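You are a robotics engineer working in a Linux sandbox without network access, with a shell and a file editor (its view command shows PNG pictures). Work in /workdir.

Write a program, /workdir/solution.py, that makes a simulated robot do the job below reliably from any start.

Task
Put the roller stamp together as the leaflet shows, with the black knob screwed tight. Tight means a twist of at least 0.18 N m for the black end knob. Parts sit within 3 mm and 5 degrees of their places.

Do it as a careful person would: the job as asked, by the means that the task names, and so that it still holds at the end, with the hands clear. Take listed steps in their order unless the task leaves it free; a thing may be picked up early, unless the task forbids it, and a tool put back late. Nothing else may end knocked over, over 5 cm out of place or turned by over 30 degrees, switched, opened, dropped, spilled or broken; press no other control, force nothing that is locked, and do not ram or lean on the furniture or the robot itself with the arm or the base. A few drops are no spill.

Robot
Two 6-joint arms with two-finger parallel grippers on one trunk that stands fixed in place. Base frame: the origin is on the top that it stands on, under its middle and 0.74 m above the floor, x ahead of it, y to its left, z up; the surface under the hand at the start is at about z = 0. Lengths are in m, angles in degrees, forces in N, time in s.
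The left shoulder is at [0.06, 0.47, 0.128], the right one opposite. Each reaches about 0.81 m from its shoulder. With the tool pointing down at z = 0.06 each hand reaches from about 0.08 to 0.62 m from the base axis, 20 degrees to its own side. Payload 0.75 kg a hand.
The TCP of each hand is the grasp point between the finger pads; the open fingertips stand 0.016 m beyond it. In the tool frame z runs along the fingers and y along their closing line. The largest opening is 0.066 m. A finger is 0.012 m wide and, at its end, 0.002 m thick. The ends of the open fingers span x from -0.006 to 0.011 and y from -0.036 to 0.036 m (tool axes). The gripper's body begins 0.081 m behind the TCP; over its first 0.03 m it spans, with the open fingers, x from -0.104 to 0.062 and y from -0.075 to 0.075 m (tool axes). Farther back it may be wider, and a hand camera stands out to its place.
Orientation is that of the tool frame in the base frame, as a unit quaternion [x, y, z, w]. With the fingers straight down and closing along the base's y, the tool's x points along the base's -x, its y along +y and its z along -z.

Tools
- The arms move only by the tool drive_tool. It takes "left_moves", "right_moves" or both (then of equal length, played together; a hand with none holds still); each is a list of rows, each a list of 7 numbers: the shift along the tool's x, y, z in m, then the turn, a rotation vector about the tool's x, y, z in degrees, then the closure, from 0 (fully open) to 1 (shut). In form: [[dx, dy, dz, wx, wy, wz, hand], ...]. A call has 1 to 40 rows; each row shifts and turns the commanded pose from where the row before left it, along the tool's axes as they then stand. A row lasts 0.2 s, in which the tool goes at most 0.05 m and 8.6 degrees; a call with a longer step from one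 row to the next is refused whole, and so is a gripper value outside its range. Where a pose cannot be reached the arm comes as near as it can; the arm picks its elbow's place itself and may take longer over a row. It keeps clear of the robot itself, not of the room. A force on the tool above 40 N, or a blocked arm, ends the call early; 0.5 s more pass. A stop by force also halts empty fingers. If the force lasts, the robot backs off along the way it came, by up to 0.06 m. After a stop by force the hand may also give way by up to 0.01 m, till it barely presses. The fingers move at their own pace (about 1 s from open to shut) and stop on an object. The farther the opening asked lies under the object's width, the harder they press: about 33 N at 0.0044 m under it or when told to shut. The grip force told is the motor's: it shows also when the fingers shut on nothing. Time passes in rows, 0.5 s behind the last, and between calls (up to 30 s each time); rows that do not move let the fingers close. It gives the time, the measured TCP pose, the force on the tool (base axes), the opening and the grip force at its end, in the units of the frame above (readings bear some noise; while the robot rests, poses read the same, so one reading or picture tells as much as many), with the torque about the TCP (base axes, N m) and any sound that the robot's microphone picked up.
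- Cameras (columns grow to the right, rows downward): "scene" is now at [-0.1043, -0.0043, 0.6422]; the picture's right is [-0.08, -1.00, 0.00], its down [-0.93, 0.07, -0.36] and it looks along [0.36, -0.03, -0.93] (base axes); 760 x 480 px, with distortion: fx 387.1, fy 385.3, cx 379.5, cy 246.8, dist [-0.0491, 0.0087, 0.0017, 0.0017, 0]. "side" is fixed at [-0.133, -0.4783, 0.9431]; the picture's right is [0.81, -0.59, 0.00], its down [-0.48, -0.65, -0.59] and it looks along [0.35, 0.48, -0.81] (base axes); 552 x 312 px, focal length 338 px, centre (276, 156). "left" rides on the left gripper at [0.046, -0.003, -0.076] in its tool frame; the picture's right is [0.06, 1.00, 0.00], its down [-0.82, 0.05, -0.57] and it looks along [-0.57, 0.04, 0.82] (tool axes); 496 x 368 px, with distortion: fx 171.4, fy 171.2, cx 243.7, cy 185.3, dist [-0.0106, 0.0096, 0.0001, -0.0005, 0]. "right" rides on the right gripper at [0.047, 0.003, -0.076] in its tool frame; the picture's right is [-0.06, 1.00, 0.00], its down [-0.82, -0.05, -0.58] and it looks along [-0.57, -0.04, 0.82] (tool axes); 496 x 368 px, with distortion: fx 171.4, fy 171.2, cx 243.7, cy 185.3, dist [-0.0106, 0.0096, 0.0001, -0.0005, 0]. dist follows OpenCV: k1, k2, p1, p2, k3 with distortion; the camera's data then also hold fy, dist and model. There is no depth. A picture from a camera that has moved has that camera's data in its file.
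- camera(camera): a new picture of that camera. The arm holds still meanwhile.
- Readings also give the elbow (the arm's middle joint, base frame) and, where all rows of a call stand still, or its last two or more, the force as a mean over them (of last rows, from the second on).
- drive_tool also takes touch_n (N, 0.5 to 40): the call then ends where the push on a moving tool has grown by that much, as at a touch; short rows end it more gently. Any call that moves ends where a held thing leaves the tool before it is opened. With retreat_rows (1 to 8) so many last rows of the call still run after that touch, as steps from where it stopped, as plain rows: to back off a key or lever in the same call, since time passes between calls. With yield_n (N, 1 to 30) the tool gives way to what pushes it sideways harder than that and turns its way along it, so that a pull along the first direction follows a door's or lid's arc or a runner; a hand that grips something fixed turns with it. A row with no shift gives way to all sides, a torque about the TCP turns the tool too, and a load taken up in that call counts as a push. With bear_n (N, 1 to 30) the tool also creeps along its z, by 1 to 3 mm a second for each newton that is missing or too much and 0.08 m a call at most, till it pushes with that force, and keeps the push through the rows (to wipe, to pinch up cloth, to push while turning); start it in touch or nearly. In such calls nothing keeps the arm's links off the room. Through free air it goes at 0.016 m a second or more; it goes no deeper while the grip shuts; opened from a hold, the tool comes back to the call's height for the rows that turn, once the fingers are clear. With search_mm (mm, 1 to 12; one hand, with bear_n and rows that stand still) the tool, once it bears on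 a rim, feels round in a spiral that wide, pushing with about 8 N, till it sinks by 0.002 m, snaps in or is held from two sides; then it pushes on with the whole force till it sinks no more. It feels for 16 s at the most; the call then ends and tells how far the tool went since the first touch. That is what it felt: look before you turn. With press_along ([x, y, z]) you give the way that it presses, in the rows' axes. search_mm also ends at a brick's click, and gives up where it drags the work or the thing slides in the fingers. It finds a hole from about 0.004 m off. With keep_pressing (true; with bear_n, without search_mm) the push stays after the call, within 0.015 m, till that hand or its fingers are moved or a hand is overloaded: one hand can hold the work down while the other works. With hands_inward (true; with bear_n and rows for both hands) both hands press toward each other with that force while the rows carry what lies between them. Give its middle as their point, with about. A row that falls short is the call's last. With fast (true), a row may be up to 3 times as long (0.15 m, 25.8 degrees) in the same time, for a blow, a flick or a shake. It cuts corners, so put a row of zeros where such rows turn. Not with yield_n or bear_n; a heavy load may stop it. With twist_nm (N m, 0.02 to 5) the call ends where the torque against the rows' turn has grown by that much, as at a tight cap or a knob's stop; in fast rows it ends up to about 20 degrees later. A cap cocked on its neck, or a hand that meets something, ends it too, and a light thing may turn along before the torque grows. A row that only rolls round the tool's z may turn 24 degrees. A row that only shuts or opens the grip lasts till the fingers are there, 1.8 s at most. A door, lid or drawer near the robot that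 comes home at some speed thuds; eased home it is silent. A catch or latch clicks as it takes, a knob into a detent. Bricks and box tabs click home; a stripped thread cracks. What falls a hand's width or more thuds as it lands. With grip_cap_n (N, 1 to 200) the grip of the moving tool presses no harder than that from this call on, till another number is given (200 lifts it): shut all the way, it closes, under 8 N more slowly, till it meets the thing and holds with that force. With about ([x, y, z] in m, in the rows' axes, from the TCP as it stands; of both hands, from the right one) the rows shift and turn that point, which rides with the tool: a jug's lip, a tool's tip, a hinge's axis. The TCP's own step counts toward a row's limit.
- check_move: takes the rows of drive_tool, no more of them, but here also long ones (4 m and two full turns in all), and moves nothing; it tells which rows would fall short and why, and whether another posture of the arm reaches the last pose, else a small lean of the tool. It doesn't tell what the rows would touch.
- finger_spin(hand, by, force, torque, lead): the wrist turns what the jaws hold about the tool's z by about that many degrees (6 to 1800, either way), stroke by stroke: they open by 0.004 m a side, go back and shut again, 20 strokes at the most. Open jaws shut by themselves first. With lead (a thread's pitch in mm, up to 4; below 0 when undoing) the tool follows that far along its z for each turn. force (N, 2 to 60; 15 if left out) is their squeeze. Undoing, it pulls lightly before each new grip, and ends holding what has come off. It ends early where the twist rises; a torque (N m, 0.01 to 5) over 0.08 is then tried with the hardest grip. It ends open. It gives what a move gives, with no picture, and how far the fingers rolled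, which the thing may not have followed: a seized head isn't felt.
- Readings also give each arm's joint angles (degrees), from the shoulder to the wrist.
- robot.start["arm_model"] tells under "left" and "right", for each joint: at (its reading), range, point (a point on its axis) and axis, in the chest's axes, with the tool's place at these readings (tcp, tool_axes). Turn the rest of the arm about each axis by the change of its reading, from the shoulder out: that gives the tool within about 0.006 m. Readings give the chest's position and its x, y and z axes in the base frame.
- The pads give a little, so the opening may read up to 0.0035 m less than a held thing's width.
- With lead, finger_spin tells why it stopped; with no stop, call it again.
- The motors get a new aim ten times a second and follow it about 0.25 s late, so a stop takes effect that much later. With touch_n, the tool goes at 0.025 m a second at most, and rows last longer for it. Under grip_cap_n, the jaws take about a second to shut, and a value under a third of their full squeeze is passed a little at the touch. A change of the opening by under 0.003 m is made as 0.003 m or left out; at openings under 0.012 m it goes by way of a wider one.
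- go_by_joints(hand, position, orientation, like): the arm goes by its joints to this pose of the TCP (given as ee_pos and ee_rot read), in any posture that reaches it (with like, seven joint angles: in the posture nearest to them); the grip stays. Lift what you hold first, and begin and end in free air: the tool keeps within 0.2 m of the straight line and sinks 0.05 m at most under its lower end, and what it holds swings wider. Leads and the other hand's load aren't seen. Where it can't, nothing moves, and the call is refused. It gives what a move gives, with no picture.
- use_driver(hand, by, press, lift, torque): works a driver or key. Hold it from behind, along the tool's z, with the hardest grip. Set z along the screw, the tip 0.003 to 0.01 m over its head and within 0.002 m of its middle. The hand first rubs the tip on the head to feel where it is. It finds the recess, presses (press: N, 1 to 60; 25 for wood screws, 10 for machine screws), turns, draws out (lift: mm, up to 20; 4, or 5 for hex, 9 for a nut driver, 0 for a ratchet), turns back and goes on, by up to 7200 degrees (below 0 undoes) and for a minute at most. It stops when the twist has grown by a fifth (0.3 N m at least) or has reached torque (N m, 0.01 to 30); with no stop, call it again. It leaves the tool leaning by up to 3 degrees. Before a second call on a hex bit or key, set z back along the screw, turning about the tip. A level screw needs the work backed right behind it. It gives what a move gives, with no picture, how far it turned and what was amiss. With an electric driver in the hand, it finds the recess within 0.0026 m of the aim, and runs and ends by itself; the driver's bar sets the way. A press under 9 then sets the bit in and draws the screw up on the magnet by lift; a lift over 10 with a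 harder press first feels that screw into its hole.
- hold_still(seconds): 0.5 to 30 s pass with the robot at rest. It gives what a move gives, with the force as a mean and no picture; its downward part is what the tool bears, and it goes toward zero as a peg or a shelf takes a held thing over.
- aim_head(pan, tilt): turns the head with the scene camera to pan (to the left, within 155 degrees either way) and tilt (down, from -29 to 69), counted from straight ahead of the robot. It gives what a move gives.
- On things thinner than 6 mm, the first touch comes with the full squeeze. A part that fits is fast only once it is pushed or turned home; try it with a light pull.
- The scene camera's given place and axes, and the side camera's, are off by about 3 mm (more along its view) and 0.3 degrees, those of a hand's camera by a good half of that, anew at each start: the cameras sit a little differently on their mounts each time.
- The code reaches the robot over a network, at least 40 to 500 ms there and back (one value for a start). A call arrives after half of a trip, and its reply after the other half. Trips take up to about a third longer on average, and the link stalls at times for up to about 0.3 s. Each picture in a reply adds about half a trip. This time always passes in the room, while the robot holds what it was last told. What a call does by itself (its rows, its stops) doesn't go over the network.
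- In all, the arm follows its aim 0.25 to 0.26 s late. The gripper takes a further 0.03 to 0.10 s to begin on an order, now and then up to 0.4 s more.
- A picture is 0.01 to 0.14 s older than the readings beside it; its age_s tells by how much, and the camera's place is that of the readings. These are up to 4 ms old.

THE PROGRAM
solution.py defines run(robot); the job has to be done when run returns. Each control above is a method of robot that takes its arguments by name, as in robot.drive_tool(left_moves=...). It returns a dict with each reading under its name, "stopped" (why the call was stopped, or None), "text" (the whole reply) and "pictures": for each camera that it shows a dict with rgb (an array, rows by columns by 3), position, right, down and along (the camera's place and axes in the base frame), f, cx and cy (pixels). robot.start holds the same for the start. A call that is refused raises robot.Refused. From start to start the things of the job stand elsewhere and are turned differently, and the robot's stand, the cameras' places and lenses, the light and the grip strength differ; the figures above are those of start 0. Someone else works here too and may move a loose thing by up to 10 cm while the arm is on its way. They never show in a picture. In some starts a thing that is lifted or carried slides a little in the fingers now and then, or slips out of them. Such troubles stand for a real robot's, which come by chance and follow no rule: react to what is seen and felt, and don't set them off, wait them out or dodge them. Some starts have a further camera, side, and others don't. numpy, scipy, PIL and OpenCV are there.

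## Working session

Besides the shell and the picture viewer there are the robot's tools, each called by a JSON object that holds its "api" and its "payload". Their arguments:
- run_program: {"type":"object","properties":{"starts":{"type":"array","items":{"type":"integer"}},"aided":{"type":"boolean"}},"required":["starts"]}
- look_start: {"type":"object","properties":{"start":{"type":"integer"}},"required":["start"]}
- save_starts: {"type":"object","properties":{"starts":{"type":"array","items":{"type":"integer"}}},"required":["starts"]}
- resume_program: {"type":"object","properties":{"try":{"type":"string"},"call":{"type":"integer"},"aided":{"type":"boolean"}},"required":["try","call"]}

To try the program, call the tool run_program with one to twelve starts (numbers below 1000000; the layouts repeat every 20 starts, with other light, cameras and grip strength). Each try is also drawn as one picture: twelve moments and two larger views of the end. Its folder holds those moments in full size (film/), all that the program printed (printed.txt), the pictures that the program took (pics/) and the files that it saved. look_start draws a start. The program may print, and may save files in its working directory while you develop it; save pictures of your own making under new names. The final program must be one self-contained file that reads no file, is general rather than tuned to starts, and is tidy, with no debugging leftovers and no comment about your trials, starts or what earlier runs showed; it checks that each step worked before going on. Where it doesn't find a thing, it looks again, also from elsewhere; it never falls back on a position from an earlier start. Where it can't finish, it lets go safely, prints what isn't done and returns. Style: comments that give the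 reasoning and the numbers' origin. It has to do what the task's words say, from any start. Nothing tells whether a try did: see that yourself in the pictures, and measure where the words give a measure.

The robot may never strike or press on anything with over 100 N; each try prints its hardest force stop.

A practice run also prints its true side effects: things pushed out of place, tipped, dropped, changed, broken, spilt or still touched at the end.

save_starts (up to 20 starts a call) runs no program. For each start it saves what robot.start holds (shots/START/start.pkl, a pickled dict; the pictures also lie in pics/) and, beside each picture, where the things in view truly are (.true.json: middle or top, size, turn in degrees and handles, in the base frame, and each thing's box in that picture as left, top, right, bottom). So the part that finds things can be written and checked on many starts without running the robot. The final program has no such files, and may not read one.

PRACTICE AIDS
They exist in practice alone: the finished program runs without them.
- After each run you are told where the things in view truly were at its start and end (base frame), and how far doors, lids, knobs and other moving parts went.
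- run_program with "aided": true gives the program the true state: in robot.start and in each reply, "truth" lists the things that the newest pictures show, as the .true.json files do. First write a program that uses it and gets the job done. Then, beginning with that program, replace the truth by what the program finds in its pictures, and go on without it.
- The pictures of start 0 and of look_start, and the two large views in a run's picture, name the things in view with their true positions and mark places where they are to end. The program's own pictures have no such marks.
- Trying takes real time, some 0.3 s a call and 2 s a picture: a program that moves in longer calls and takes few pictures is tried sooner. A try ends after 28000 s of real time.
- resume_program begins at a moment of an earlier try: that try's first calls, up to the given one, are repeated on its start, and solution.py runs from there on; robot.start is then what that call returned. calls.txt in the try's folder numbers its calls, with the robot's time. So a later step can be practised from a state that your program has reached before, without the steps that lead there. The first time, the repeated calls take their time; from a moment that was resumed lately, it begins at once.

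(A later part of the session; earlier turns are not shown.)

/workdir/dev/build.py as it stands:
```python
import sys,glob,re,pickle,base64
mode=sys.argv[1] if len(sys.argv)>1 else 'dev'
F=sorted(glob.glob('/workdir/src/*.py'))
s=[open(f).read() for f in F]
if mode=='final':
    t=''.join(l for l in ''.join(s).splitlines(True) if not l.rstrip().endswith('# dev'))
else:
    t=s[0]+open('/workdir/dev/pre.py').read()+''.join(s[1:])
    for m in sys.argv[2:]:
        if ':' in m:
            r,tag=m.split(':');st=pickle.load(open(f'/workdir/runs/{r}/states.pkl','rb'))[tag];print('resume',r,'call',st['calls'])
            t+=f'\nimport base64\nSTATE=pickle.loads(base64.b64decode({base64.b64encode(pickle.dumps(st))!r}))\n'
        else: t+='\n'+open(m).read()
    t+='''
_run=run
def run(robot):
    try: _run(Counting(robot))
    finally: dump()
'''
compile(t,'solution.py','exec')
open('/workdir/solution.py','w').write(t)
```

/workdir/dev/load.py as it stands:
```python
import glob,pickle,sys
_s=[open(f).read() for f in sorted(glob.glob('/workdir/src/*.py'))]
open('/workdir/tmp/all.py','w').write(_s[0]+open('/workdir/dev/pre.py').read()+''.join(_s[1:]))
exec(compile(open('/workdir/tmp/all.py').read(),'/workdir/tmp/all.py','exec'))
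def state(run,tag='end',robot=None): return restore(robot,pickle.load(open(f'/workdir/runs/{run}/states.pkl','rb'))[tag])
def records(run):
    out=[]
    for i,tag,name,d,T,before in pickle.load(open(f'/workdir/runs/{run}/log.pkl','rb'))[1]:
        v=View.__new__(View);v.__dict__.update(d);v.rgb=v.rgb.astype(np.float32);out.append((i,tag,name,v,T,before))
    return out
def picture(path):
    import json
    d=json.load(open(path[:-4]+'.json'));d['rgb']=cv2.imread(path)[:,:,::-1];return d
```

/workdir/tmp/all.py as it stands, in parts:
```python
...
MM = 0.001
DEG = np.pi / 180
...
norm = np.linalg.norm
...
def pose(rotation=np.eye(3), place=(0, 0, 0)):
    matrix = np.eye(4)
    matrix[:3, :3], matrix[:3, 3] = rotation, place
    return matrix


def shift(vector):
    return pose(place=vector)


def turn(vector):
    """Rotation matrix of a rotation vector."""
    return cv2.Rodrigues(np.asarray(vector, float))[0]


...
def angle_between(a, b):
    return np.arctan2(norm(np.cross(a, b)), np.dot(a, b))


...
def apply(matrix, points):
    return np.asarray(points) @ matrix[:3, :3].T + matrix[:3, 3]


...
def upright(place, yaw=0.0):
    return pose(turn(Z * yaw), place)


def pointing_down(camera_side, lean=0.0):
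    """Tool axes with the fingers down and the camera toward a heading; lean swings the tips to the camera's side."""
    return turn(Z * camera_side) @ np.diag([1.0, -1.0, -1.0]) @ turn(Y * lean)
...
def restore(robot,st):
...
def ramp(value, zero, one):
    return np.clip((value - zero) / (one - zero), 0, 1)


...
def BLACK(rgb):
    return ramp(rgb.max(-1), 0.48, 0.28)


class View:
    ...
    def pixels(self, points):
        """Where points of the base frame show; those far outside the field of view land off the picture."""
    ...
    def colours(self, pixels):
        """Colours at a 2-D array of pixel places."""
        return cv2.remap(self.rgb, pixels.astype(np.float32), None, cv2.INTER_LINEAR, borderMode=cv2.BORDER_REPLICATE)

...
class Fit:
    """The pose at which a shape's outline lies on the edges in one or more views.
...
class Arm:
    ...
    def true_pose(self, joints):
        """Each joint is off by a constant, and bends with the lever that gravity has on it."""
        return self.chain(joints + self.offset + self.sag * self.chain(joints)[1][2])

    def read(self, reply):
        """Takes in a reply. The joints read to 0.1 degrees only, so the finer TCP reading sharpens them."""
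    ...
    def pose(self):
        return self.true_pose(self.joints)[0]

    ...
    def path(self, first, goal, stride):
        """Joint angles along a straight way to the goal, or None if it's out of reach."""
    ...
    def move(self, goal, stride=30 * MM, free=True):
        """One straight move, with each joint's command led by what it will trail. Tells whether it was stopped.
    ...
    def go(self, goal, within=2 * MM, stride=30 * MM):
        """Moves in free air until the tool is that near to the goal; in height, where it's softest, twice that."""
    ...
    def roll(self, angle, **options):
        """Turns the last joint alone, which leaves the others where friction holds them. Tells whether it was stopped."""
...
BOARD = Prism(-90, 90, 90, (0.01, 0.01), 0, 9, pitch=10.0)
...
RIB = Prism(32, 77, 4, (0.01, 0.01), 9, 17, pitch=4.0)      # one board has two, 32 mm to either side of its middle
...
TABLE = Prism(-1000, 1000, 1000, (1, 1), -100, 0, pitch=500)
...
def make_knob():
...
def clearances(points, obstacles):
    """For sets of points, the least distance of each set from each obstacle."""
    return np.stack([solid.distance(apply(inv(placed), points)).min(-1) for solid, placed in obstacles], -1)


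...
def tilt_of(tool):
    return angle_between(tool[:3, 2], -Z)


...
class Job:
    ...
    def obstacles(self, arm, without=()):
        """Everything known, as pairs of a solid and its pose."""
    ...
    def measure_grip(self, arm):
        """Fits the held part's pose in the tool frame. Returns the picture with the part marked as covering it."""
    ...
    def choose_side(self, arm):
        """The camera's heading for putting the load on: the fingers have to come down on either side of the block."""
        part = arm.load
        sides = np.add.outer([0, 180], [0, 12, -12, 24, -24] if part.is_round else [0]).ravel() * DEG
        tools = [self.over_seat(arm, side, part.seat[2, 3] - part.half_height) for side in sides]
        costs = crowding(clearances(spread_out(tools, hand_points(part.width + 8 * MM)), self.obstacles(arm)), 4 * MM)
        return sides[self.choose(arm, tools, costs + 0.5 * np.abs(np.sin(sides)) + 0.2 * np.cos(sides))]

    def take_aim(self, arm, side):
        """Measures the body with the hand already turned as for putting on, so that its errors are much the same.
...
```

View /workdir/tmp/b.png

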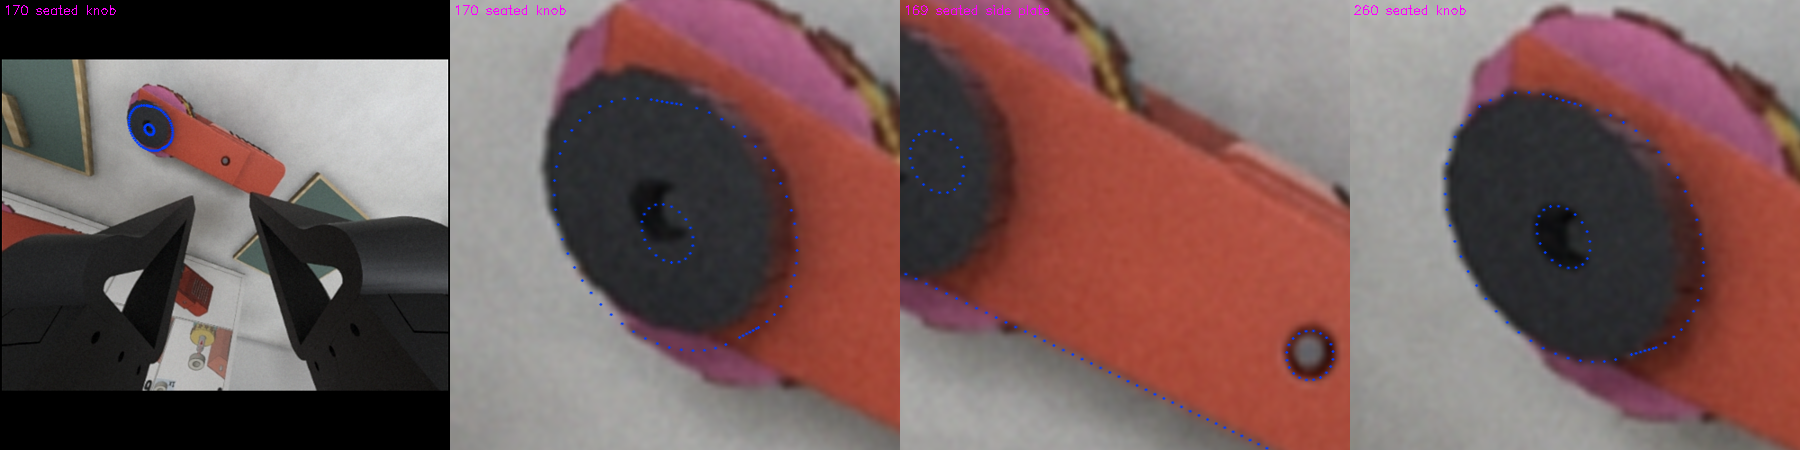

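View /workdir/tmp/a.png

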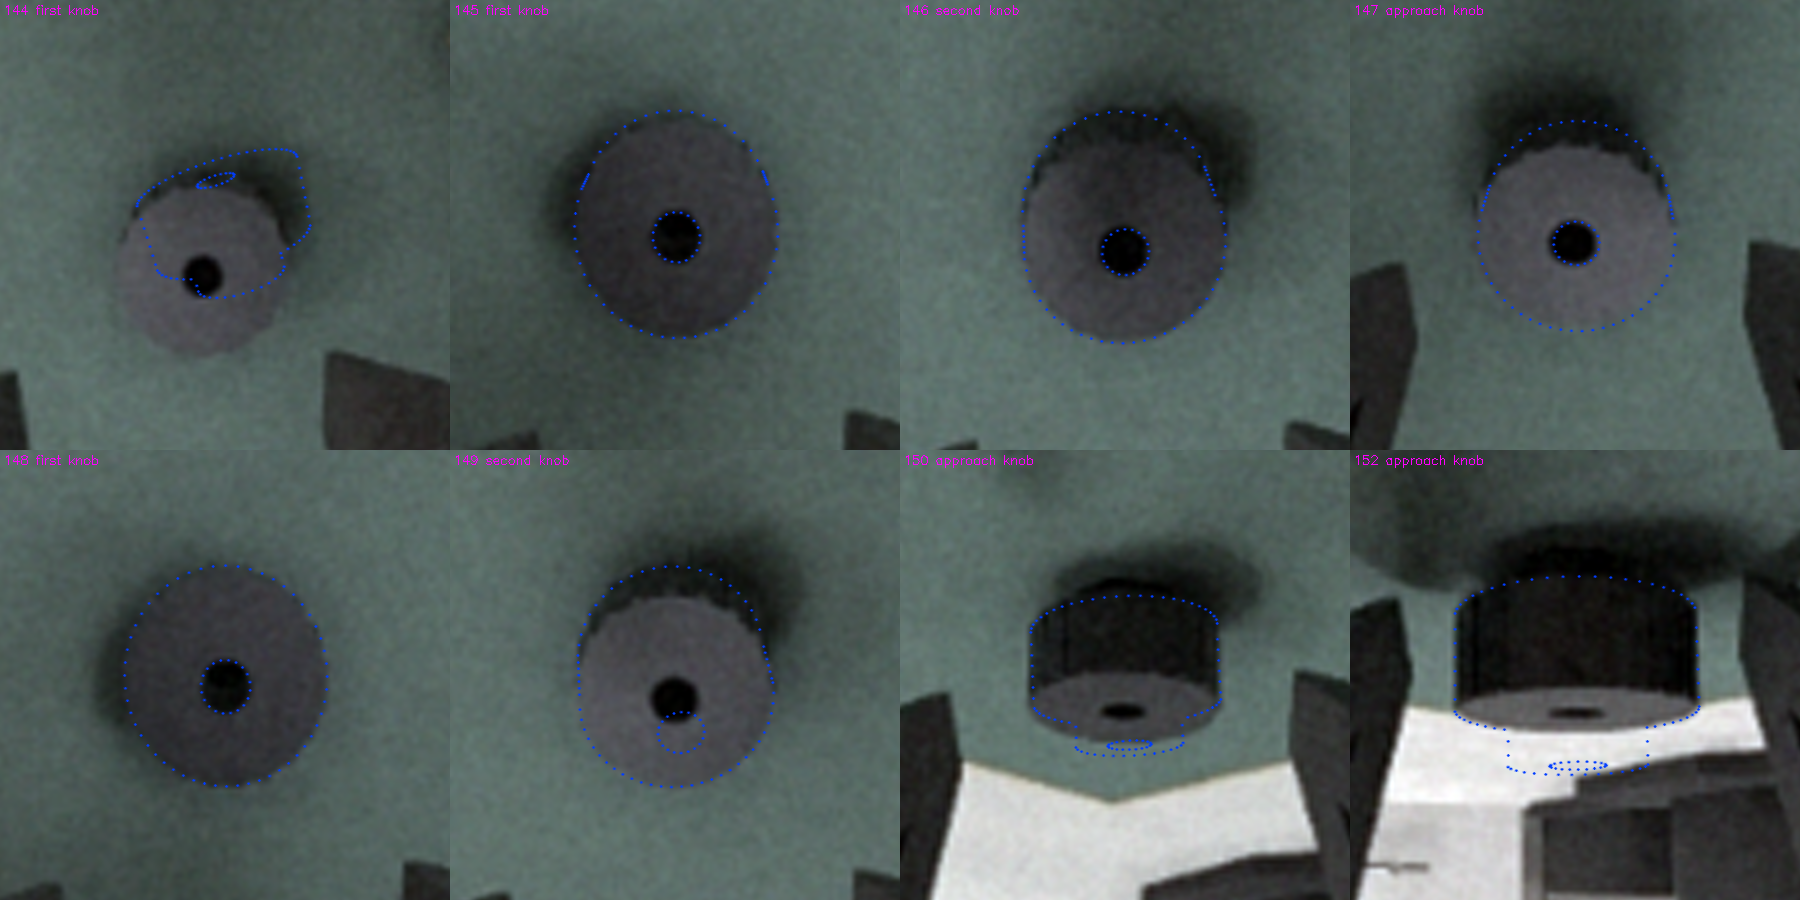

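```bash
cd /workdir && cat > dev/r9.py <<'E'
KEEP=True
def run(robot):
    job=restore(robot,STATE);arm=job.right
    def m(tag):
        print(tag,'t',arm.reply['time'],'w %.2f'%(arm.width/MM),arm.reply['right_gripper_force'],end=' ');job.measure_grip(arm)
    try:
        m('start')
        for i in range(2):
            arm.read(robot.hold_still(seconds=8));m('still')
        for i in range(3):
            arm.go(shift(Z*0.025)@arm.pose,8*MM,45*MM);m('up')
        for k in range(3):
            for d in (1,1,-1,-1):
                arm.go(shift(Y*0.06*d)@arm.pose,8*MM,45*MM);m('across')
            for d in (1,1,-1,-1):
                arm.roll(d*45*DEG);m('roll')
    except Trouble as t: print(t)
E
python dev/build.py dev dev/r9.py "024_start17:put side plate 13"
```

```text
resume 024_start17 call 435
```

{"api": "resume_program", "payload": {"try": "024_start17", "call": 435, "aided": true}}

```text
start 17: the program crashed; ended at 643 s after 0 calls; force stops 0; side effects: rs plate is still touched; picture: runs/025_start17/film.png
truly, at the start (base frame, m): roller stamp body middle [0.177, -0.089, 0.036], turned -141.0 degrees; teal dot wheel middle [0.235, 0.106, 0.015], turned -105.0 degrees; white spacer middle [0.212, -0.235, 0.013], turned -91.0 degrees; yellow star wheel middle [0.129, 0.089, 0.012], turned -101.0 degrees; white spacer middle [0.222, -0.296, 0.013], turned -12.0 degrees; pink heart wheel middle [0.13, 0.203, 0.015], turned -141.0 degrees; side plate middle [0.22, -0.224, 0.02], turned -68.0 degrees; black end knob middle [0.285, -0.346, 0.017], turned -111.0 degrees; spacer board middle [0.223, -0.285, 0.009], turned -91.0 degrees; wheel board middle [0.205, 0.19, 0.005], turned -90.0 degrees
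truly, at the end (base frame, m): roller stamp body middle [0.212, -0.007, 0.036], turned -88.0 degrees; teal dot wheel middle [0.214, -0.055, 0.01], turned 99.0 degrees; yellow star wheel middle [0.214, -0.055, 0.03], turned 97.0 degrees; white spacer middle [0.214, -0.055, 0.02], turned -16.0 degrees; pink heart wheel middle [0.215, -0.055, 0.05], turned 9.0 degrees; side plate middle [0.194, -0.288, 0.036], turned -88.0 degrees; black end knob middle [0.288, -0.346, 0.017], turned -111.0 degrees; spacer board middle [0.226, -0.285, 0.009], turned -91.0 degrees; roller stamp leaflet middle [0.459, -0.049, 0.133], turned -90.0 degrees; wheel board middle [0.205, 0.19, 0.005], turned -90.0 degrees
#### mark end call 435 time 0
Traceback (most recent call last):
  File "solution.py", line 1709, in run
    try: _run(Counting(robot))
         ~~~~^^^^^^^^^^^^^^^^^
  File "solution.py", line 1692, in run
    m('start')
    ~^^^^^^^^^
  File "solution.py", line 1690, in m
    print(tag,'t',arm.reply['time'],'w %.2f'%(arm.width/MM),arm.reply['right_gripper_force'],end=' ');job.measure_grip(arm)
                                                            ~~~~~~~~~^^^^^^^^^^^^^^^^^^^^^^^
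KeyError: 'right_gripper_force'
```

```bash
cd /workdir && sed -i "s/arm.reply\['right_gripper_force'\],//" dev/r9.py && python dev/build.py dev dev/r9.py "024_start17:put side plate 13"
```

```text
resume 024_start17 call 435
```

{"api": "resume_program", "payload": {"try": "024_start17", "call": 435, "aided": true}}

```text
start 17: the program ran to its end; ended at 752 s after 94 calls; force stops 0; side effects: rs plate is still touched; picture: runs/026_start17/film.png
truly, at the start (base frame, m): roller stamp body middle [0.177, -0.089, 0.036], turned -141.0 degrees; teal dot wheel middle [0.235, 0.106, 0.015], turned -105.0 degrees; white spacer middle [0.212, -0.235, 0.013], turned -91.0 degrees; yellow star wheel middle [0.129, 0.089, 0.012], turned -101.0 degrees; white spacer middle [0.222, -0.296, 0.013], turned -12.0 degrees; pink heart wheel middle [0.13, 0.203, 0.015], turned -141.0 degrees; side plate middle [0.22, -0.224, 0.02], turned -68.0 degrees; black end knob middle [0.285, -0.346, 0.017], turned -111.0 degrees; spacer board middle [0.223, -0.285, 0.009], turned -91.0 degrees; wheel board middle [0.205, 0.19, 0.005], turned -90.0 degrees
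truly, at the end (base frame, m): roller stamp body middle [0.212, -0.007, 0.036], turned -88.0 degrees; teal dot wheel middle [0.214, -0.055, 0.01], turned 99.0 degrees; yellow star wheel middle [0.214, -0.055, 0.03], turned 97.0 degrees; pink heart wheel middle [0.215, -0.055, 0.05], turned 9.0 degrees; side plate middle [0.207, -0.282, 0.11], turned -28.0 degrees; black end knob middle [0.288, -0.346, 0.017], turned -111.0 degrees; spacer board middle [0.226, -0.285, 0.009], turned -91.0 degrees; roller stamp leaflet middle [0.459, -0.049, 0.133], turned -90.0 degrees; wheel board middle [0.205, 0.19, 0.005], turned -90.0 degrees
ore 0.46 n 195 at [ 2.87 -0.17 14.55] tilt 179.7 | moved [-0.02 -0.01  0.03  0.24  0.03  0.06]
roll t 677.1 w 30.70   [12] held  score 0.53 n 175 at [ 2.68 -0.08 14.52] tilt 179.0 | moved [-0.19  0.09 -0.03 -0.55  1.17 -0.1 ]
roll t 679.5 w 30.70   [13] held  score 0.50 n 175 at [ 2.67 -0.01 14.45] tilt 179.0 | moved [-0.02  0.07 -0.07  0.63  0.01  0.08]
across t 688.8 w 30.70   [14] held  score 0.46 n 175 at [ 2.74 -0.08 14.62] tilt 179.0 | moved [ 0.07 -0.07  0.17  0.57 -0.36  0.07]
across t 693.4 w 30.70   [15] held  score 0.51 n 175 at [ 2.78 -0.08 14.71] tilt 179.4 | moved [ 0.04 -0.    0.09 -0.42 -0.13 -0.05]
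across t 697.2 w 30.70   [16] held  score 0.46 n 175 at [ 2.7  -0.09 14.74] tilt 178.7 | moved [-0.08 -0.01  0.03  0.69  0.08  0.16]
across t 704.9 w 30.70   [17] held  score 0.50 n 175 at [ 2.67 -0.01 14.51] tilt 179.1 | moved [-0.03  0.08 -0.23 -0.91  0.37 -0.21]
roll t 707.1 w 30.70   [18] held  score 0.55 n 175 at [ 2.62 -0.06 14.63] tilt 179.1 | moved [-0.05 -0.05  0.12 -0.22  0.03 -0.04]
roll t 709.1 w 30.70   [19] held  score 0.49 n 195 at [ 2.85 -0.22 14.62] tilt 179.5 | moved [ 0.23 -0.16 -0.01  0.15 -1.34  0.11]
roll t 711.5 w 30.70   [20] held  score 0.55 n 175 at [ 2.6  -0.05 14.62] tilt 179.1 | moved [-0.26  0.17  0.   -0.16  1.31 -0.13]
roll t 713.8 w 30.70   [21] held  score 0.49 n 175 at [ 2.74 -0.02 14.48] tilt 179.1 | moved [ 0.15  0.03 -0.14  0.04 -0.02  0.08]
across t 720.9 w 30.70   [22] held  score 0.47 n 175 at [ 2.66 -0.09 14.79] tilt 179.3 | moved [-0.08 -0.07  0.31  0.41 -0.28  0.06]
across t 727.8 w 30.70   [23] held  score 0.53 n 175 at [ 2.76 -0.09 14.77] tilt 179.5 | moved [ 0.1  -0.01 -0.02 -0.24 -0.13  0.02]
across t 734.4 w 30.70   [24] held  score 0.44 n 175 at [ 2.7  -0.11 14.67] tilt 179.3 | moved [-0.06 -0.01 -0.1   0.01  0.21  0.06]
across t 741.8 w 30.70   [25] held  score 0.51 n 175 at [ 2.71 -0.06 14.55] tilt 179.2 | moved [ 0.    0.04 -0.13 -0.1   0.16 -0.01]
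roll t 744.1 w 30.70   [26] held  score 0.54 n 175 at [ 2.58 -0.09 14.57] tilt 179.0 | moved [-0.13 -0.03  0.02 -0.25  0.14 -0.18]
roll t 746.4 w 30.70   [27] held  score 0.46 n 195 at [ 2.86 -0.18 14.49] tilt 179.7 | moved [ 0.28 -0.09 -0.07  0.24 -1.15  0.06]
roll t 748.8 w 30.70   [28] held  score 0.54 n 175 at [ 2.6 -0.1 14.5] tilt 178.9 | moved [-0.25  0.08  0.   -0.5   1.24 -0.03]
roll t 751.1 w 30.70   [29] held  score 0.52 n 175 at [ 2.67 -0.06 14.57] tilt 179.1 | moved [ 0.07  0.04  0.07  0.58 -0.22  0.17]
#### mark end call 529 time 751.1
```

```bash
cd /workdir && cut -c1-170 runs/026_start17/printed.txt
```

```text
start t 0 w 30.70   [0] held  score 0.47 n 175 at [ 2.91  0.01 14.31] tilt 179.3 | moved [ 0.04  0.06 -0.04 -0.17 -0.02 -0.12]
still t 652.2 w 30.70   [1] held  score 0.45 n 175 at [ 2.84 -0.04 14.41] tilt 179.2 | moved [-0.07 -0.04  0.1  -0.06  0.07  0.09]
still t 661.2 w 30.70   [2] held  score 0.46 n 175 at [ 3.05 -0.02 14.15] tilt 179.2 | moved [ 0.21  0.01 -0.26  0.02 -0.06 -0.07]
up t 662.8 w 30.70   [3] held  score 0.49 n 175 at [ 2.71 -0.08 14.55] tilt 179.2 | moved [-0.33 -0.05  0.4   0.3   0.16  0.15]
up t 664.1 w 30.70   [4] held  score 0.53 n 175 at [ 2.71 -0.11 14.53] tilt 179.0 | moved [-0.   -0.03 -0.02 -0.1   0.13 -0.01]
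up t 665.4 w 30.70   [5] held  score 0.52 n 175 at [ 2.63 -0.09 14.59] tilt 179.0 | moved [-0.08  0.01  0.05  0.12  0.04 -0.04]
across t 666.9 w 30.70   [6] held  score 0.47 n 175 at [ 2.72 -0.1  14.63] tilt 179.1 | moved [ 0.08 -0.01  0.04 -0.54 -0.29  0.09]
across t 668.5 w 30.70   [7] held  score 0.49 n 175 at [ 2.8   0.   14.68] tilt 179.2 | moved [ 0.08  0.1   0.05  0.21 -0.05  0.05]
across t 669.9 w 30.70   [8] held  score 0.41 n 175 at [ 2.7  -0.08 14.64] tilt 179.1 | moved [-0.09 -0.08 -0.04 -0.39 -0.29 -0.1 ]
across t 671.5 w 30.70   [9] held  score 0.50 n 175 at [ 2.67 -0.08 14.58] tilt 179.1 | moved [-0.03 -0.   -0.06  0.61  0.56 -0.04]
roll t 673.4 w 30.70   [10] held  score 0.46 n 195 at [ 2.9  -0.16 14.52] tilt 179.7 | moved [ 0.23 -0.08 -0.05  0.24 -1.18  0.13]
roll t 674.8 w 30.70   [11] held  score 0.46 n 195 at [ 2.87 -0.17 14.55] tilt 179.7 | moved [-0.02 -0.01  0.03  0.24  0.03  0.06]
roll t 677.1 w 30.70   [12] held  score 0.53 n 175 at [ 2.68 -0.08 14.52] tilt 179.0 | moved [-0.19  0.09 -0.03 -0.55  1.17 -0.1 ]
roll t 679.5 w 30.70   [13] held  score 0.50 n 175 at [ 2.67 -0.01 14.45] tilt 179.0 | moved [-0.02  0.07 -0.07  0.63  0.01  0.08]
across t 688.8 w 30.70   [14] held  score 0.46 n 175 at [ 2.74 -0.08 14.62] tilt 179.0 | moved [ 0.07 -0.07  0.17  0.57 -0.36  0.07]
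across t 693.4 w 30.70   [15] held  score 0.51 n 175 at [ 2.78 -0.08 14.71] tilt 179.4 | moved [ 0.04 -0.    0.09 -0.42 -0.13 -0.05]
across t 697.2 w 30.70   [16] held  score 0.46 n 175 at [ 2.7  -0.09 14.74] tilt 178.7 | moved [-0.08 -0.01  0.03  0.69  0.08  0.16]
across t 704.9 w 30.70   [17] held  score 0.50 n 175 at [ 2.67 -0.01 14.51] tilt 179.1 | moved [-0.03  0.08 -0.23 -0.91  0.37 -0.21]
roll t 707.1 w 30.70   [18] held  score 0.55 n 175 at [ 2.62 -0.06 14.63] tilt 179.1 | moved [-0.05 -0.05  0.12 -0.22  0.03 -0.04]
roll t 709.1 w 30.70   [19] held  score 0.49 n 195 at [ 2.85 -0.22 14.62] tilt 179.5 | moved [ 0.23 -0.16 -0.01  0.15 -1.34  0.11]
roll t 711.5 w 30.70   [20] held  score 0.55 n 175 at [ 2.6  -0.05 14.62] tilt 179.1 | moved [-0.26  0.17  0.   -0.16  1.31 -0.13]
roll t 713.8 w 30.70   [21] held  score 0.49 n 175 at [ 2.74 -0.02 14.48] tilt 179.1 | moved [ 0.15  0.03 -0.14  0.04 -0.02  0.08]
across t 720.9 w 30.70   [22] held  score 0.47 n 175 at [ 2.66 -0.09 14.79] tilt 179.3 | moved [-0.08 -0.07  0.31  0.41 -0.28  0.06]
across t 727.8 w 30.70   [23] held  score 0.53 n 175 at [ 2.76 -0.09 14.77] tilt 179.5 | moved [ 0.1  -0.01 -0.02 -0.24 -0.13  0.02]
across t 734.4 w 30.70   [24] held  score 0.44 n 175 at [ 2.7  -0.11 14.67] tilt 179.3 | moved [-0.06 -0.01 -0.1   0.01  0.21  0.06]
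across t 741.8 w 30.70   [25] held  score 0.51 n 175 at [ 2.71 -0.06 14.55] tilt 179.2 | moved [ 0.    0.04 -0.13 -0.1   0.16 -0.01]
roll t 744.1 w 30.70   [26] held  score 0.54 n 175 at [ 2.58 -0.09 14.57] tilt 179.0 | moved [-0.13 -0.03  0.02 -0.25  0.14 -0.18]
roll t 746.4 w 30.70   [27] held  score 0.46 n 195 at [ 2.86 -0.18 14.49] tilt 179.7 | moved [ 0.28 -0.09 -0.07  0.24 -1.15  0.06]
roll t 748.8 w 30.70   [28] held  score 0.54 n 175 at [ 2.6 -0.1 14.5] tilt 178.9 | moved [-0.25  0.08  0.   -0.5   1.24 -0.03]
roll t 751.1 w 30.70   [29] held  score 0.52 n 175 at [ 2.67 -0.06 14.57] tilt 179.1 | moved [ 0.07  0.04  0.07  0.58 -0.22  0.17]
#### mark end call 529 time 751.1
```

```bash
cd /workdir && sed -n '432,445p' runs/024_start17/calls.txt | cut -c1-200; python - <<'E'
import pickle,numpy as np
np.set_printoptions(precision=1, suppress=True, linewidth=220)
L,_=pickle.load(open('runs/024_start17/log.pkl','rb'))
D=np.pi/180
for l in L:
    if l['side']=='right' and (640<l['t']<650 or 852<l['t']<866 or 924<l['t']<932 or 967<l['t']<980): print(l['t'],l['n'],'first',l['first']/D,'dq',(l['last']-l['first'])/D,l['F'])
E
cat > dev/r9.py <<'E'
KEEP=True
def run(robot):
    job=restore(robot,STATE);arm=job.right
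    go=arm.go
    def m(tag):
        print(tag,'t',arm.reply['time'],arm.pose[:3,3]/MM,'w %.2f'%(arm.width/MM),end=' ');job.measure_grip(arm)
    def stepwise(goal,within=2*MM,stride=30*MM):
        st=arm.path(arm.joints,goal,stride)
        for q in st[1:-1:2]:
            arm.move(arm.true_pose(q)[0],stride);m('leg')
        go(goal,within,stride);m('end')
    arm.go=stepwise
    try:
        job.take_aim(arm,job.choose_side(arm))
    except Trouble as t: print(t)
    del arm.go
E
python dev/build.py dev dev/r9.py "024_start17:put side plate 13"
```

```text
432 639.5 s camera
433 641.1 s drive_tool
434 642.7 s drive_tool
435 642.9 s camera
436 644.6 s drive_tool
437 648.1 s drive_tool
438 649.3 s drive_tool
439 650.5 s drive_tool
440 652.1 s drive_tool
441 653.4 s drive_tool
442 659.5 s drive_tool
443 660.7 s aim_head
444 660.9 s camera
445 665.7 s drive_tool
642.7 4 first [ 53.6 -10.3 144.4   0.3  45.  141.8] dq [-0.  -4.1 -2.3 -0.   6.4  0. ] [0.8, 0.0, -4.8]
644.6 3 first [ 53.6 -14.4 142.2   0.2  51.2 141.9] dq [ 0.  -7.5 -7.7 -0.  15.2  0. ] [1.2, -0.4, -4.2]
648.1 12 first [ 53.6 -22.4 134.8   0.3  66.6 141.9] dq [ 14.2  52.5 -66.7  -0.   14.9  13. ] [1.3, 0.9, 0.5]
853.5 4 first [  60.1   34.8   80.6    5.4   77.1 -162.6] dq [-0.  -2.  -1.6 -0.1  3.6  0.3] [1.6, 0.1, -3.4]
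855.1 2 first [  60.3   32.9   79.3    5.4   80.2 -162. ] dq [-0.  -4.3 -7.4 -0.1 11.7  1.1] [0.9, -0.2, -2.9]
925.0 4 first [ 63.6  37.2  75.2  -0.6  67.8 -17.8] dq [ 0.  -1.8 -1.8  0.   3.6 -0.1] [0.6, 0.5, -5.9]
926.9 3 first [ 63.7  35.7  73.4  -0.8  71.4 -17.8] dq [ 0.  -3.8 -8.4  0.  12.1 -0.2] [0.6, 0.6, -3.9]
930.5 30 first [ 63.8  32.1  64.8  -0.6  83.8 -18. ] dq [  3.7  -5.5   9.1   0.9  -6.5 176.8] [0.9, 4.8, 2.3]
968.1 4 first [  62.9   40.6   69.    -0.2   68.9 -111.5] dq [ 0.  -1.7 -1.9  0.   3.6 -0. ] [0.6, 2.1, -4.3]
970.0 3 first [  63.    38.9   67.3   -0.2   72.4 -111.4] dq [ 0.  -3.1 -9.   0.  12.1 -0.1] [1.9, 0.9, -4.7]
resume 024_start17 call 435
```

{"api": "resume_program", "payload": {"try": "024_start17", "call": 435, "aided": true}}

```text
start 17: the program ran to its end; ended at 657 s after 19 calls; force stops 0; side effects: rs plate is still touched; picture: runs/027_start17/film.png
truly, at the start (base frame, m): roller stamp body middle [0.177, -0.089, 0.036], turned -141.0 degrees; teal dot wheel middle [0.235, 0.106, 0.015], turned -105.0 degrees; white spacer middle [0.212, -0.235, 0.013], turned -91.0 degrees; yellow star wheel middle [0.129, 0.089, 0.012], turned -101.0 degrees; white spacer middle [0.222, -0.296, 0.013], turned -12.0 degrees; pink heart wheel middle [0.13, 0.203, 0.015], turned -141.0 degrees; side plate middle [0.22, -0.224, 0.02], turned -68.0 degrees; black end knob middle [0.285, -0.346, 0.017], turned -111.0 degrees; spacer board middle [0.223, -0.285, 0.009], turned -91.0 degrees; wheel board middle [0.205, 0.19, 0.005], turned -90.0 degrees
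truly, at the end (base frame, m): roller stamp body middle [0.212, -0.007, 0.036], turned -88.0 degrees; teal dot wheel middle [0.214, -0.055, 0.01], turned 99.0 degrees; yellow star wheel middle [0.214, -0.055, 0.03], turned 97.0 degrees; pink heart wheel middle [0.215, -0.055, 0.05], turned 9.0 degrees; side plate middle [0.252, -0.005, 0.081], turned -86.0 degrees; black end knob middle [0.288, -0.346, 0.017], turned -111.0 degrees; roller stamp leaflet middle [0.459, -0.049, 0.133], turned -90.0 degrees; wheel board middle [0.205, 0.19, 0.005], turned -90.0 degrees; spacer board middle [0.226, -0.285, 0.009], turned -91.0 degrees
leg t 644.2 [ 192.48 -292.98   94.39] w 30.70   [0] held  score 0.53 n 175 at [ 2.6  -0.09 14.54] tilt 179.0 | moved [-0.27 -0.04  0.18  0.04  0.39  0.08]
end t 645.6 [ 192.82 -292.27  114.26] w 30.70   [1] held  score 0.51 n 175 at [ 2.64 -0.09 14.55] tilt 179.0 | moved [ 0.04  0.    0.01  0.04 -0.05 -0.03]
leg t 647.1 [ 199.98 -246.15  113.71] w 30.70   [2] held  score 0.44 n 175 at [ 3.37 -0.08 16.55] tilt 179.6 | moved [ 0.73  0.    2.   -0.16 -0.77 -0.22]
leg t 648.6 [ 211.18 -197.98  112.31] w 30.70   [3] held  score 0.47 n 175 at [ 2.73 -0.02 17.08] tilt 179.3 | moved [-0.64  0.06  0.54  0.14  0.48  0.21]
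leg t 650.2 [ 222.01 -150.82  113.79] w 30.70   [4] held  score 0.50 n 175 at [ 2.74  0.01 17.21] tilt 179.3 | moved [ 0.    0.03  0.13  0.54 -0.09 -0.03]
leg t 651.7 [ 232.46 -103.53  112.31] w 30.70   [5] held  score 0.49 n 175 at [ 2.44  0.   17.09] tilt 178.6 | moved [-0.29 -0.   -0.12  0.55  0.45  0.06]
leg t 653.4 [241.45 -57.47 113.91] w 30.70   [6] held  score 0.49 n 175 at [ 3.17 -0.   17.06] tilt 178.9 | moved [ 0.72 -0.   -0.03  0.05 -0.56  0.  ]
end t 655.1 [253.    -9.81 114.22] w 30.70   [7] held  score 0.49 n 195 at [ 2.89  0.08 17.65] tilt 179.0 | moved [-0.28  0.08  0.58  0.05 -0.79  0.16]
end t 656.5 [254.02  -8.48  99.45] w 30.70   [8] held  score 0.49 n 175 at [ 2.49 -0.01 17.18] tilt 178.9 | moved [-0.4  -0.09 -0.47 -0.23  1.13 -0.11]
  [9] held  score 0.48 n 175 at [ 2.34 -0.01 17.25] tilt 178.8 | moved [-0.15 -0.    0.07 -0.13  0.19 -0.02]
  [10] body body score 0.48 n 95 at [215.95 -55.54   0.03] tilt 0.0 | err [ 2.31 -1.57  0.03] true tilt 0 yaw err 0.9 | moved [ 2.09 -3.02  0.26 -0.   -0.   -0.46] | [0.54 0.2  0.6  0.19 0.2  0.31]
  [11] body body score 0.48 n 95 at [215.95 -55.55   0.04] tilt 0.0 | err [ 2.31 -1.57  0.04] true tilt 0 yaw err 0.9 | moved [-0.01 -0.    0.01 -0.   -0.   -0.01] | [0.53 0.2  0.6  0.19 0.2  0.3 ]
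#### mark end call 454 time 656.5
```

```bash
cd /workdir && cat > dev/k1.py <<'E'
exec(open('/workdir/dev/load.py').read())
knob=make_knob()
for run in ['024_start0','024_start4','024_start17','020_start1','023_start1']:
    try: R=records(run)
    except Exception as e: print(run,e);continue
    for i,tag,name,v,T,before in R:
        if name=='knob' and tag in('first','second','approach'):
            up=1 if T[2,2]>0 else -1
            P=apply(T,[[r*np.cos(a),r*np.sin(a),8*MM if up>0 else -2*MM] for r in(0.009,0.011) for a in np.arange(12)*30*DEG])
            c=np.median(v.colours(v.pixels(P)[None])[0],0)
            P=apply(upright(T[:3,3]*[1,1,0]+Z*0.009),[[r*np.cos(a),r*np.sin(a),0] for r in(0.024,) for a in np.arange(12)*30*DEG])
            f=np.median(v.colours(v.pixels(P)[None])[0],0)
            print(run,i,tag,'knob',c,'g-r %.3f g-b %.3f'%((c[1]-c[0])/(c[1]+c[0]),(c[1]-c[2])/(c[1]+c[2])),'| felt',f,'g-r %.3f g-b %.3f'%((f[1]-f[0])/(f[1]+f[0]),(f[1]-f[2])/(f[1]+f[2])))
E
python dev/k1.py
```

```text
024_start0 129 first knob [0.25 0.26 0.28] g-r 0.013 g-b -0.033 | felt [0.45 0.54 0.52] g-r 0.096 g-b 0.016
024_start0 130 second knob [0.23 0.23 0.25] g-r 0.013 g-b -0.027 | felt [0.44 0.53 0.51] g-r 0.091 g-b 0.016
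024_start0 131 approach knob [0.17 0.17 0.18] g-r 0.018 g-b -0.015 | felt [0.41 0.48 0.46] g-r 0.073 g-b 0.016
024_start0 132 approach knob [0.15 0.15 0.15] g-r -0.002 g-b -0.019 | felt [0.34 0.37 0.35] g-r 0.041 g-b 0.025
024_start0 133 approach knob [0.13 0.12 0.13] g-r -0.017 g-b -0.032 | felt [0.34 0.33 0.32] g-r -0.002 g-b 0.025
024_start4 137 first knob [0.28 0.27 0.27] g-r -0.023 g-b -0.002 | felt [0.79 0.78 0.71] g-r -0.009 g-b 0.048
024_start4 138 second knob [0.23 0.23 0.23] g-r -0.017 g-b -0.001 | felt [0.81 0.81 0.78] g-r 0.000 g-b 0.017
024_start4 139 approach knob [0.15 0.14 0.14] g-r -0.023 g-b 0.017 | felt [0.74 0.74 0.69] g-r -0.005 g-b 0.031
024_start4 140 approach knob [0.13 0.11 0.12] g-r -0.075 g-b -0.016 | felt [0.58 0.58 0.53] g-r -0.005 g-b 0.040
024_start4 141 approach knob [0.11 0.1  0.09] g-r -0.044 g-b 0.047 | felt [0.3  0.3  0.28] g-r 0.000 g-b 0.034
024_start4 144 first knob [0.21 0.25 0.24] g-r 0.077 g-b 0.024 | felt [0.38 0.45 0.43] g-r 0.082 g-b 0.023
024_start4 145 first knob [0.24 0.25 0.26] g-r 0.010 g-b -0.024 | felt [0.38 0.45 0.43] g-r 0.093 g-b 0.032
024_start4 146 second knob [0.3  0.3  0.32] g-r 0.009 g-b -0.026 | felt [0.41 0.5  0.48] g-r 0.100 g-b 0.027
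024_start4 147 approach knob [0.38 0.38 0.4 ] g-r 0.000 g-b -0.024 | felt [0.37 0.44 0.41] g-r 0.092 g-b 0.032
024_start4 148 first knob [0.25 0.26 0.28] g-r 0.013 g-b -0.035 | felt [0.4  0.48 0.46] g-r 0.084 g-b 0.022
024_start4 149 second knob [0.36 0.37 0.38] g-r 0.007 g-b -0.026 | felt [0.42 0.5  0.47] g-r 0.081 g-b 0.028
024_start4 150 approach knob [0.31 0.32 0.33] g-r 0.002 g-b -0.018 | felt [0.4  0.48 0.46] g-r 0.095 g-b 0.022
024_start4 151 approach knob [0.37 0.37 0.38] g-r -0.004 g-b -0.015 | felt [0.37 0.45 0.42] g-r 0.095 g-b 0.031
024_start4 152 approach knob [0.47 0.46 0.47] g-r -0.009 g-b -0.004 | felt [0.29 0.32 0.31] g-r 0.063 g-b 0.022
024_start4 155 first knob [0.24 0.23 0.25] g-r -0.018 g-b -0.035 | felt [0.39 0.46 0.43] g-r 0.086 g-b 0.027
024_start4 156 second knob [0.21 0.2  0.21] g-r -0.014 g-b -0.032 | felt [0.39 0.48 0.45] g-r 0.096 g-b 0.024
024_start4 157 approach knob [0.2  0.2  0.21] g-r 0.001 g-b -0.035 | felt [0.39 0.46 0.45] g-r 0.078 g-b 0.013
024_start4 158 approach knob [0.17 0.17 0.18] g-r 0.007 g-b -0.038 | felt [0.33 0.39 0.37] g-r 0.094 g-b 0.026
024_start4 159 approach knob [0.18 0.19 0.2 ] g-r 0.021 g-b -0.036 | felt [0.29 0.35 0.34] g-r 0.094 g-b 0.013
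024_start17 128 first knob [0.22 0.25 0.25] g-r 0.077 g-b 0.012 | felt [0.3  0.33 0.31] g-r 0.047 g-b 0.028
024_start17 129 first knob [0.26 0.26 0.29] g-r 0.001 g-b -0.044 | felt [0.4  0.47 0.44] g-r 0.086 g-b 0.031
024_start17 130 second knob [0.27 0.27 0.3 ] g-r 0.004 g-b -0.056 | felt [0.42 0.5  0.48] g-r 0.085 g-b 0.016
024_start17 131 approach knob [0.16 0.16 0.17] g-r 0.004 g-b -0.018 | felt [0.35 0.43 0.42] g-r 0.099 g-b 0.006
024_start17 132 approach knob [0.14 0.14 0.14] g-r -0.005 g-b -0.020 | felt [0.28 0.32 0.3 ] g-r 0.064 g-b 0.040
024_start17 133 approach knob [0.14 0.14 0.15] g-r 0.009 g-b -0.045 | felt [0.26 0.31 0.29] g-r 0.087 g-b 0.032
024_start17 195 first knob [0.28 0.28 0.3 ] g-r 0.007 g-b -0.031 | felt [0.43 0.51 0.49] g-r 0.087 g-b 0.018
024_start17 196 second knob [0.14 0.14 0.15] g-r -0.001 g-b -0.013 | felt [0.3  0.37 0.35] g-r 0.114 g-b 0.028
024_start17 197 approach knob [0.13 0.13 0.13] g-r 0.025 g-b -0.008 | felt [0.3  0.37 0.36] g-r 0.099 g-b 0.017
024_start17 198 approach knob [0.13 0.12 0.13] g-r -0.011 g-b -0.020 | felt [0.24 0.29 0.29] g-r 0.093 g-b 0.012
024_start17 199 approach knob [0.12 0.12 0.12] g-r 0.002 g-b -0.007 | felt [0.22 0.26 0.24] g-r 0.092 g-b 0.038
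```

```bash
cd /workdir && cat > dev/k2.py <<'E'
exec(open('/workdir/dev/load.py').read())
import re
knob=make_knob()
def green(rgb): return (rgb[...,1]-rgb[...,0])/(rgb[...,1]+rgb[...,0]+0.15)
M={'old':BLACK,
 'a':lambda c: ramp(c.max(-1),0.7,0.45)*ramp(green(c),0.065,0.03),
 'b':lambda c: ramp(c.max(-1),0.65,0.4)*ramp(green(c),0.08,0.04),
 'c':lambda c: np.maximum(ramp(c.max(-1),0.3,0.18),ramp(c.max(-1),0.65,0.4)*ramp(green(c),0.065,0.03))}
cases=[('024_start0',129,130,133),('024_start4',137,138,141),('024_start4',144,145,157),('024_start4',145,146,147),('024_start4',148,149,147),('024_start4',155,156,159),('024_start17',128,129,133),('024_start17',129,130,133),('024_start17',195,196,199)]
rng=np.random.default_rng(0)
RR={}
for run,a,b,ref in cases:
    R=RR.setdefault(run,{r[0]:r for r in records(run)});job=state(run);sup=[o for o in job.obstacles(job.right) if o[0] in(TABLE,BOARD,RIB)]
    T=R[ref if a!=144 else 147][4]
    for k,m in M.items():
        knob.material=m;out=''
        for views in([R[a][3]],[R[a][3],R[b][3]]):
            g=T[:3,3]+np.r_[1.5,-2,-2]*MM
            tilts=[(0, 1), (25, 6), (55, 6), (90, 8), (180, 1)]
            F=[Fit(views,knob,pose(turn(turn(Z*w)@X*t*DEG),g),[8*MM]*3+[25*DEG]*3) for t,c in tilts for w in np.arange(c)*2*np.pi/c]
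            good=[f for f in F if angle_between(f.pose[:3,2],T[:3,2])<15*DEG and norm(f.pose[:3,3]-T[:3,3])<4*MM];bad=[f for f in F if f not in good]
            for G in(good,bad):
                if G:
                    f=max(G,key=lambda f:f.score);out+=' %.2f(t%3.0f gap%5.1f)'%(f.score,angle_between(f.pose[:3,2],Z)/DEG,clearances(apply(f.pose,knob.corners),sup).min()/MM)
                else: out+=' '*20
            out+=' |'
        print(run[4:],a,k.ljust(3),out)
E
python dev/k2.py
```

```text
start0 129 old  0.46(t  2 gap  1.3) 0.49(t175 gap  7.2) | 0.43(t  3 gap  0.7) 0.34(t168 gap  3.8) |
start0 129 a    0.46(t  2 gap  1.4) 0.48(t175 gap  7.1) | 0.44(t  2 gap  0.8) 0.33(t168 gap  3.8) |
start0 129 b    0.47(t  2 gap  1.2) 0.48(t175 gap  7.2) | 0.45(t  3 gap  0.7) 0.36(t168 gap  3.9) |
start0 129 c    0.45(t  2 gap  1.1) 0.48(t175 gap  7.1) | 0.43(t  2 gap  0.8) 0.34(t168 gap  3.8) |
start4 137 old  0.34(t 89 gap  2.5) 0.27(t 61 gap  4.0) | 0.42(t 90 gap  1.5) 0.31(t 37 gap -0.2) |
start4 137 a    0.27(t 87 gap  1.2) 0.31(t 68 gap  3.8) | 0.43(t 89 gap  1.6) 0.32(t 37 gap -0.4) |
start4 137 b    0.29(t 89 gap  2.0) 0.32(t 71 gap  3.8) | 0.43(t 89 gap  1.5) 0.31(t 37 gap -0.5) |
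start4 137 c    0.29(t 89 gap  2.0) 0.32(t 71 gap  3.8) | 0.43(t 89 gap  1.5) 0.31(t 37 gap -0.5) |
start4 144 old  0.22(t  3 gap  1.1) 0.21(t 93 gap -4.4) | 0.30(t  3 gap  0.1) 0.27(t172 gap  3.7) |
start4 144 a    0.45(t  9 gap -2.6) 0.45(t167 gap -0.6) | 0.39(t  4 gap -0.3) 0.28(t176 gap -0.6) |
start4 144 b    0.41(t  9 gap -2.4) 0.44(t168 gap -0.4) | 0.39(t  4 gap -0.3) 0.30(t178 gap -0.4) |
start4 144 c    0.43(t 13 gap -3.1) 0.44(t168 gap -0.4) | 0.39(t  5 gap -0.4) 0.26(t176 gap  1.1) |
start4 145 old  0.43(t  2 gap  1.9) 0.40(t176 gap  7.3) | 0.35(t  6 gap -0.4) 0.27(t174 gap  4.2) |
start4 145 a    0.41(t  2 gap  2.3) 0.41(t171 gap  2.8) | 0.37(t  7 gap -0.5) 0.32(t172 gap  4.6) |
start4 145 b    0.43(t  2 gap  2.0) 0.41(t171 gap  3.3) | 0.37(t  7 gap -0.4) 0.30(t173 gap  4.2) |
start4 145 c    0.41(t  3 gap  1.8) 0.41(t171 gap  2.8) | 0.39(t  7 gap -0.4) 0.33(t172 gap  4.6) |
start4 148 old  0.40(t  5 gap  2.0) 0.41(t174 gap  6.1) | 0.28(t  3 gap -0.1) 0.23(t174 gap  3.6) |
start4 148 a    0.42(t  5 gap  2.0) 0.44(t174 gap  6.1) | 0.38(t  3 gap -0.1) 0.28(t175 gap -0.8) |
start4 148 b    0.44(t  5 gap  2.0) 0.45(t175 gap  6.9) | 0.38(t  3 gap -0.1) 0.28(t175 gap -0.8) |
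start4 148 c    0.44(t  5 gap  2.2) 0.43(t174 gap  6.0) | 0.39(t  2 gap -0.0) 0.28(t175 gap -0.8) |
start4 155 old  0.35(t  1 gap  2.5) 0.33(t175 gap  4.6) | 0.38(t  1 gap  0.4) 0.31(t177 gap  5.2) |
start4 155 a    0.38(t  1 gap  2.3) 0.37(t175 gap  4.6) | 0.36(t  1 gap  0.3) 0.31(t175 gap  5.2) |
start4 155 b    0.38(t  1 gap  1.9) 0.38(t175 gap  5.0) | 0.37(t  1 gap  0.3) 0.32(t175 gap  5.2) |
start4 155 c    0.37(t  3 gap  1.9) 0.38(t175 gap  5.0) | 0.39(t  1 gap  0.4) 0.34(t175 gap  5.2) |
start17 128 old  0.27(t  3 gap  2.2) 0.24(t173 gap  1.7) | 0.30(t  5 gap  0.9) 0.24(t174 gap  0.8) |
start17 128 a    0.28(t  5 gap  0.9) 0.29(t 15 gap -3.7) | 0.30(t  5 gap  0.9) 0.26(t175 gap  0.9) |
start17 128 b    0.28(t  4 gap  0.7) 0.25(t 17 gap -2.4) | 0.32(t  3 gap  1.7) 0.26(t175 gap  0.9) |
start17 128 c    0.28(t  5 gap  0.9) 0.23(t175 gap  1.5) | 0.31(t  3 gap  1.3) 0.25(t176 gap  1.2) |
start17 129 old  0.38(t  8 gap  1.2) 0.37(t175 gap  5.2) | 0.35(t  1 gap  0.9) 0.23(t 37 gap -0.0) |
start17 129 a    0.38(t  6 gap  0.9) 0.37(t176 gap  5.2) | 0.34(t  4 gap  0.8) 0.26(t176 gap  5.7) |
start17 129 b    0.38(t  6 gap  1.0) 0.38(t175 gap  5.2) | 0.36(t  3 gap  0.9) 0.29(t176 gap  5.7) |
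start17 129 c    0.38(t  6 gap  0.9) 0.38(t176 gap  5.2) | 0.37(t  1 gap  0.8) 0.30(t177 gap  5.7) |
start17 195 old  0.31(t  7 gap -0.2) 0.33(t175 gap  4.9) | 0.35(t  3 gap  1.8) 0.30(t176 gap  6.6) |
start17 195 a    0.37(t  4 gap  1.2) 0.38(t175 gap  4.9) | 0.33(t  4 gap  1.8) 0.30(t177 gap  6.8) |
start17 195 b    0.37(t  2 gap  1.6) 0.38(t175 gap  5.0) | 0.35(t  4 gap  1.7) 0.31(t177 gap  6.7) |
start17 195 c    0.39(t  2 gap  1.2) 0.38(t175 gap  4.9) | 0.36(t  3 gap  1.8) 0.33(t176 gap  6.6) |
```

```bash
cd /workdir && cat > dev/k3.py <<'E'
exec(open('/workdir/dev/load.py').read())
for a,b in(('put knob 14','step 15'),('put knob 17','step 18')):
    job=state('024_start4',a);arm=job.right
    slant=np.arctan2(arm.grip[0,2],-arm.grip[2,2]);print('slant',slant/DEG)
    for lean in(-20,0,20): print(lean,angle_between((pointing_down(0,lean*DEG)@arm.grip[:3,:3])[:,2],Z)/DEG)
    j=state('024_start4',b);print('laid',j.knob.pose[:3,3]/MM,angle_between(j.knob.pose[:3,2],Z)/DEG, 'tool tilt',tilt_of(j.right.pose)/DEG)
E
python dev/k3.py; ls runs/024_start4/pics | wc -l
```

```text
slant 75.75903714870716
-20 95.75892059025033
0 75.7593304685653
20 55.75982377624633
laid [ 270.34 -217.91   23.42] 60.95862054832791 tool tilt 14.101056432559234
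slant 120.76021963475031
-20 140.75149362826173
0 120.75597758046577
20 100.75886511946764
laid [ 268.76 -218.71   26.38] 150.35540978913954 tool tilt 30.47605077733922
338
```

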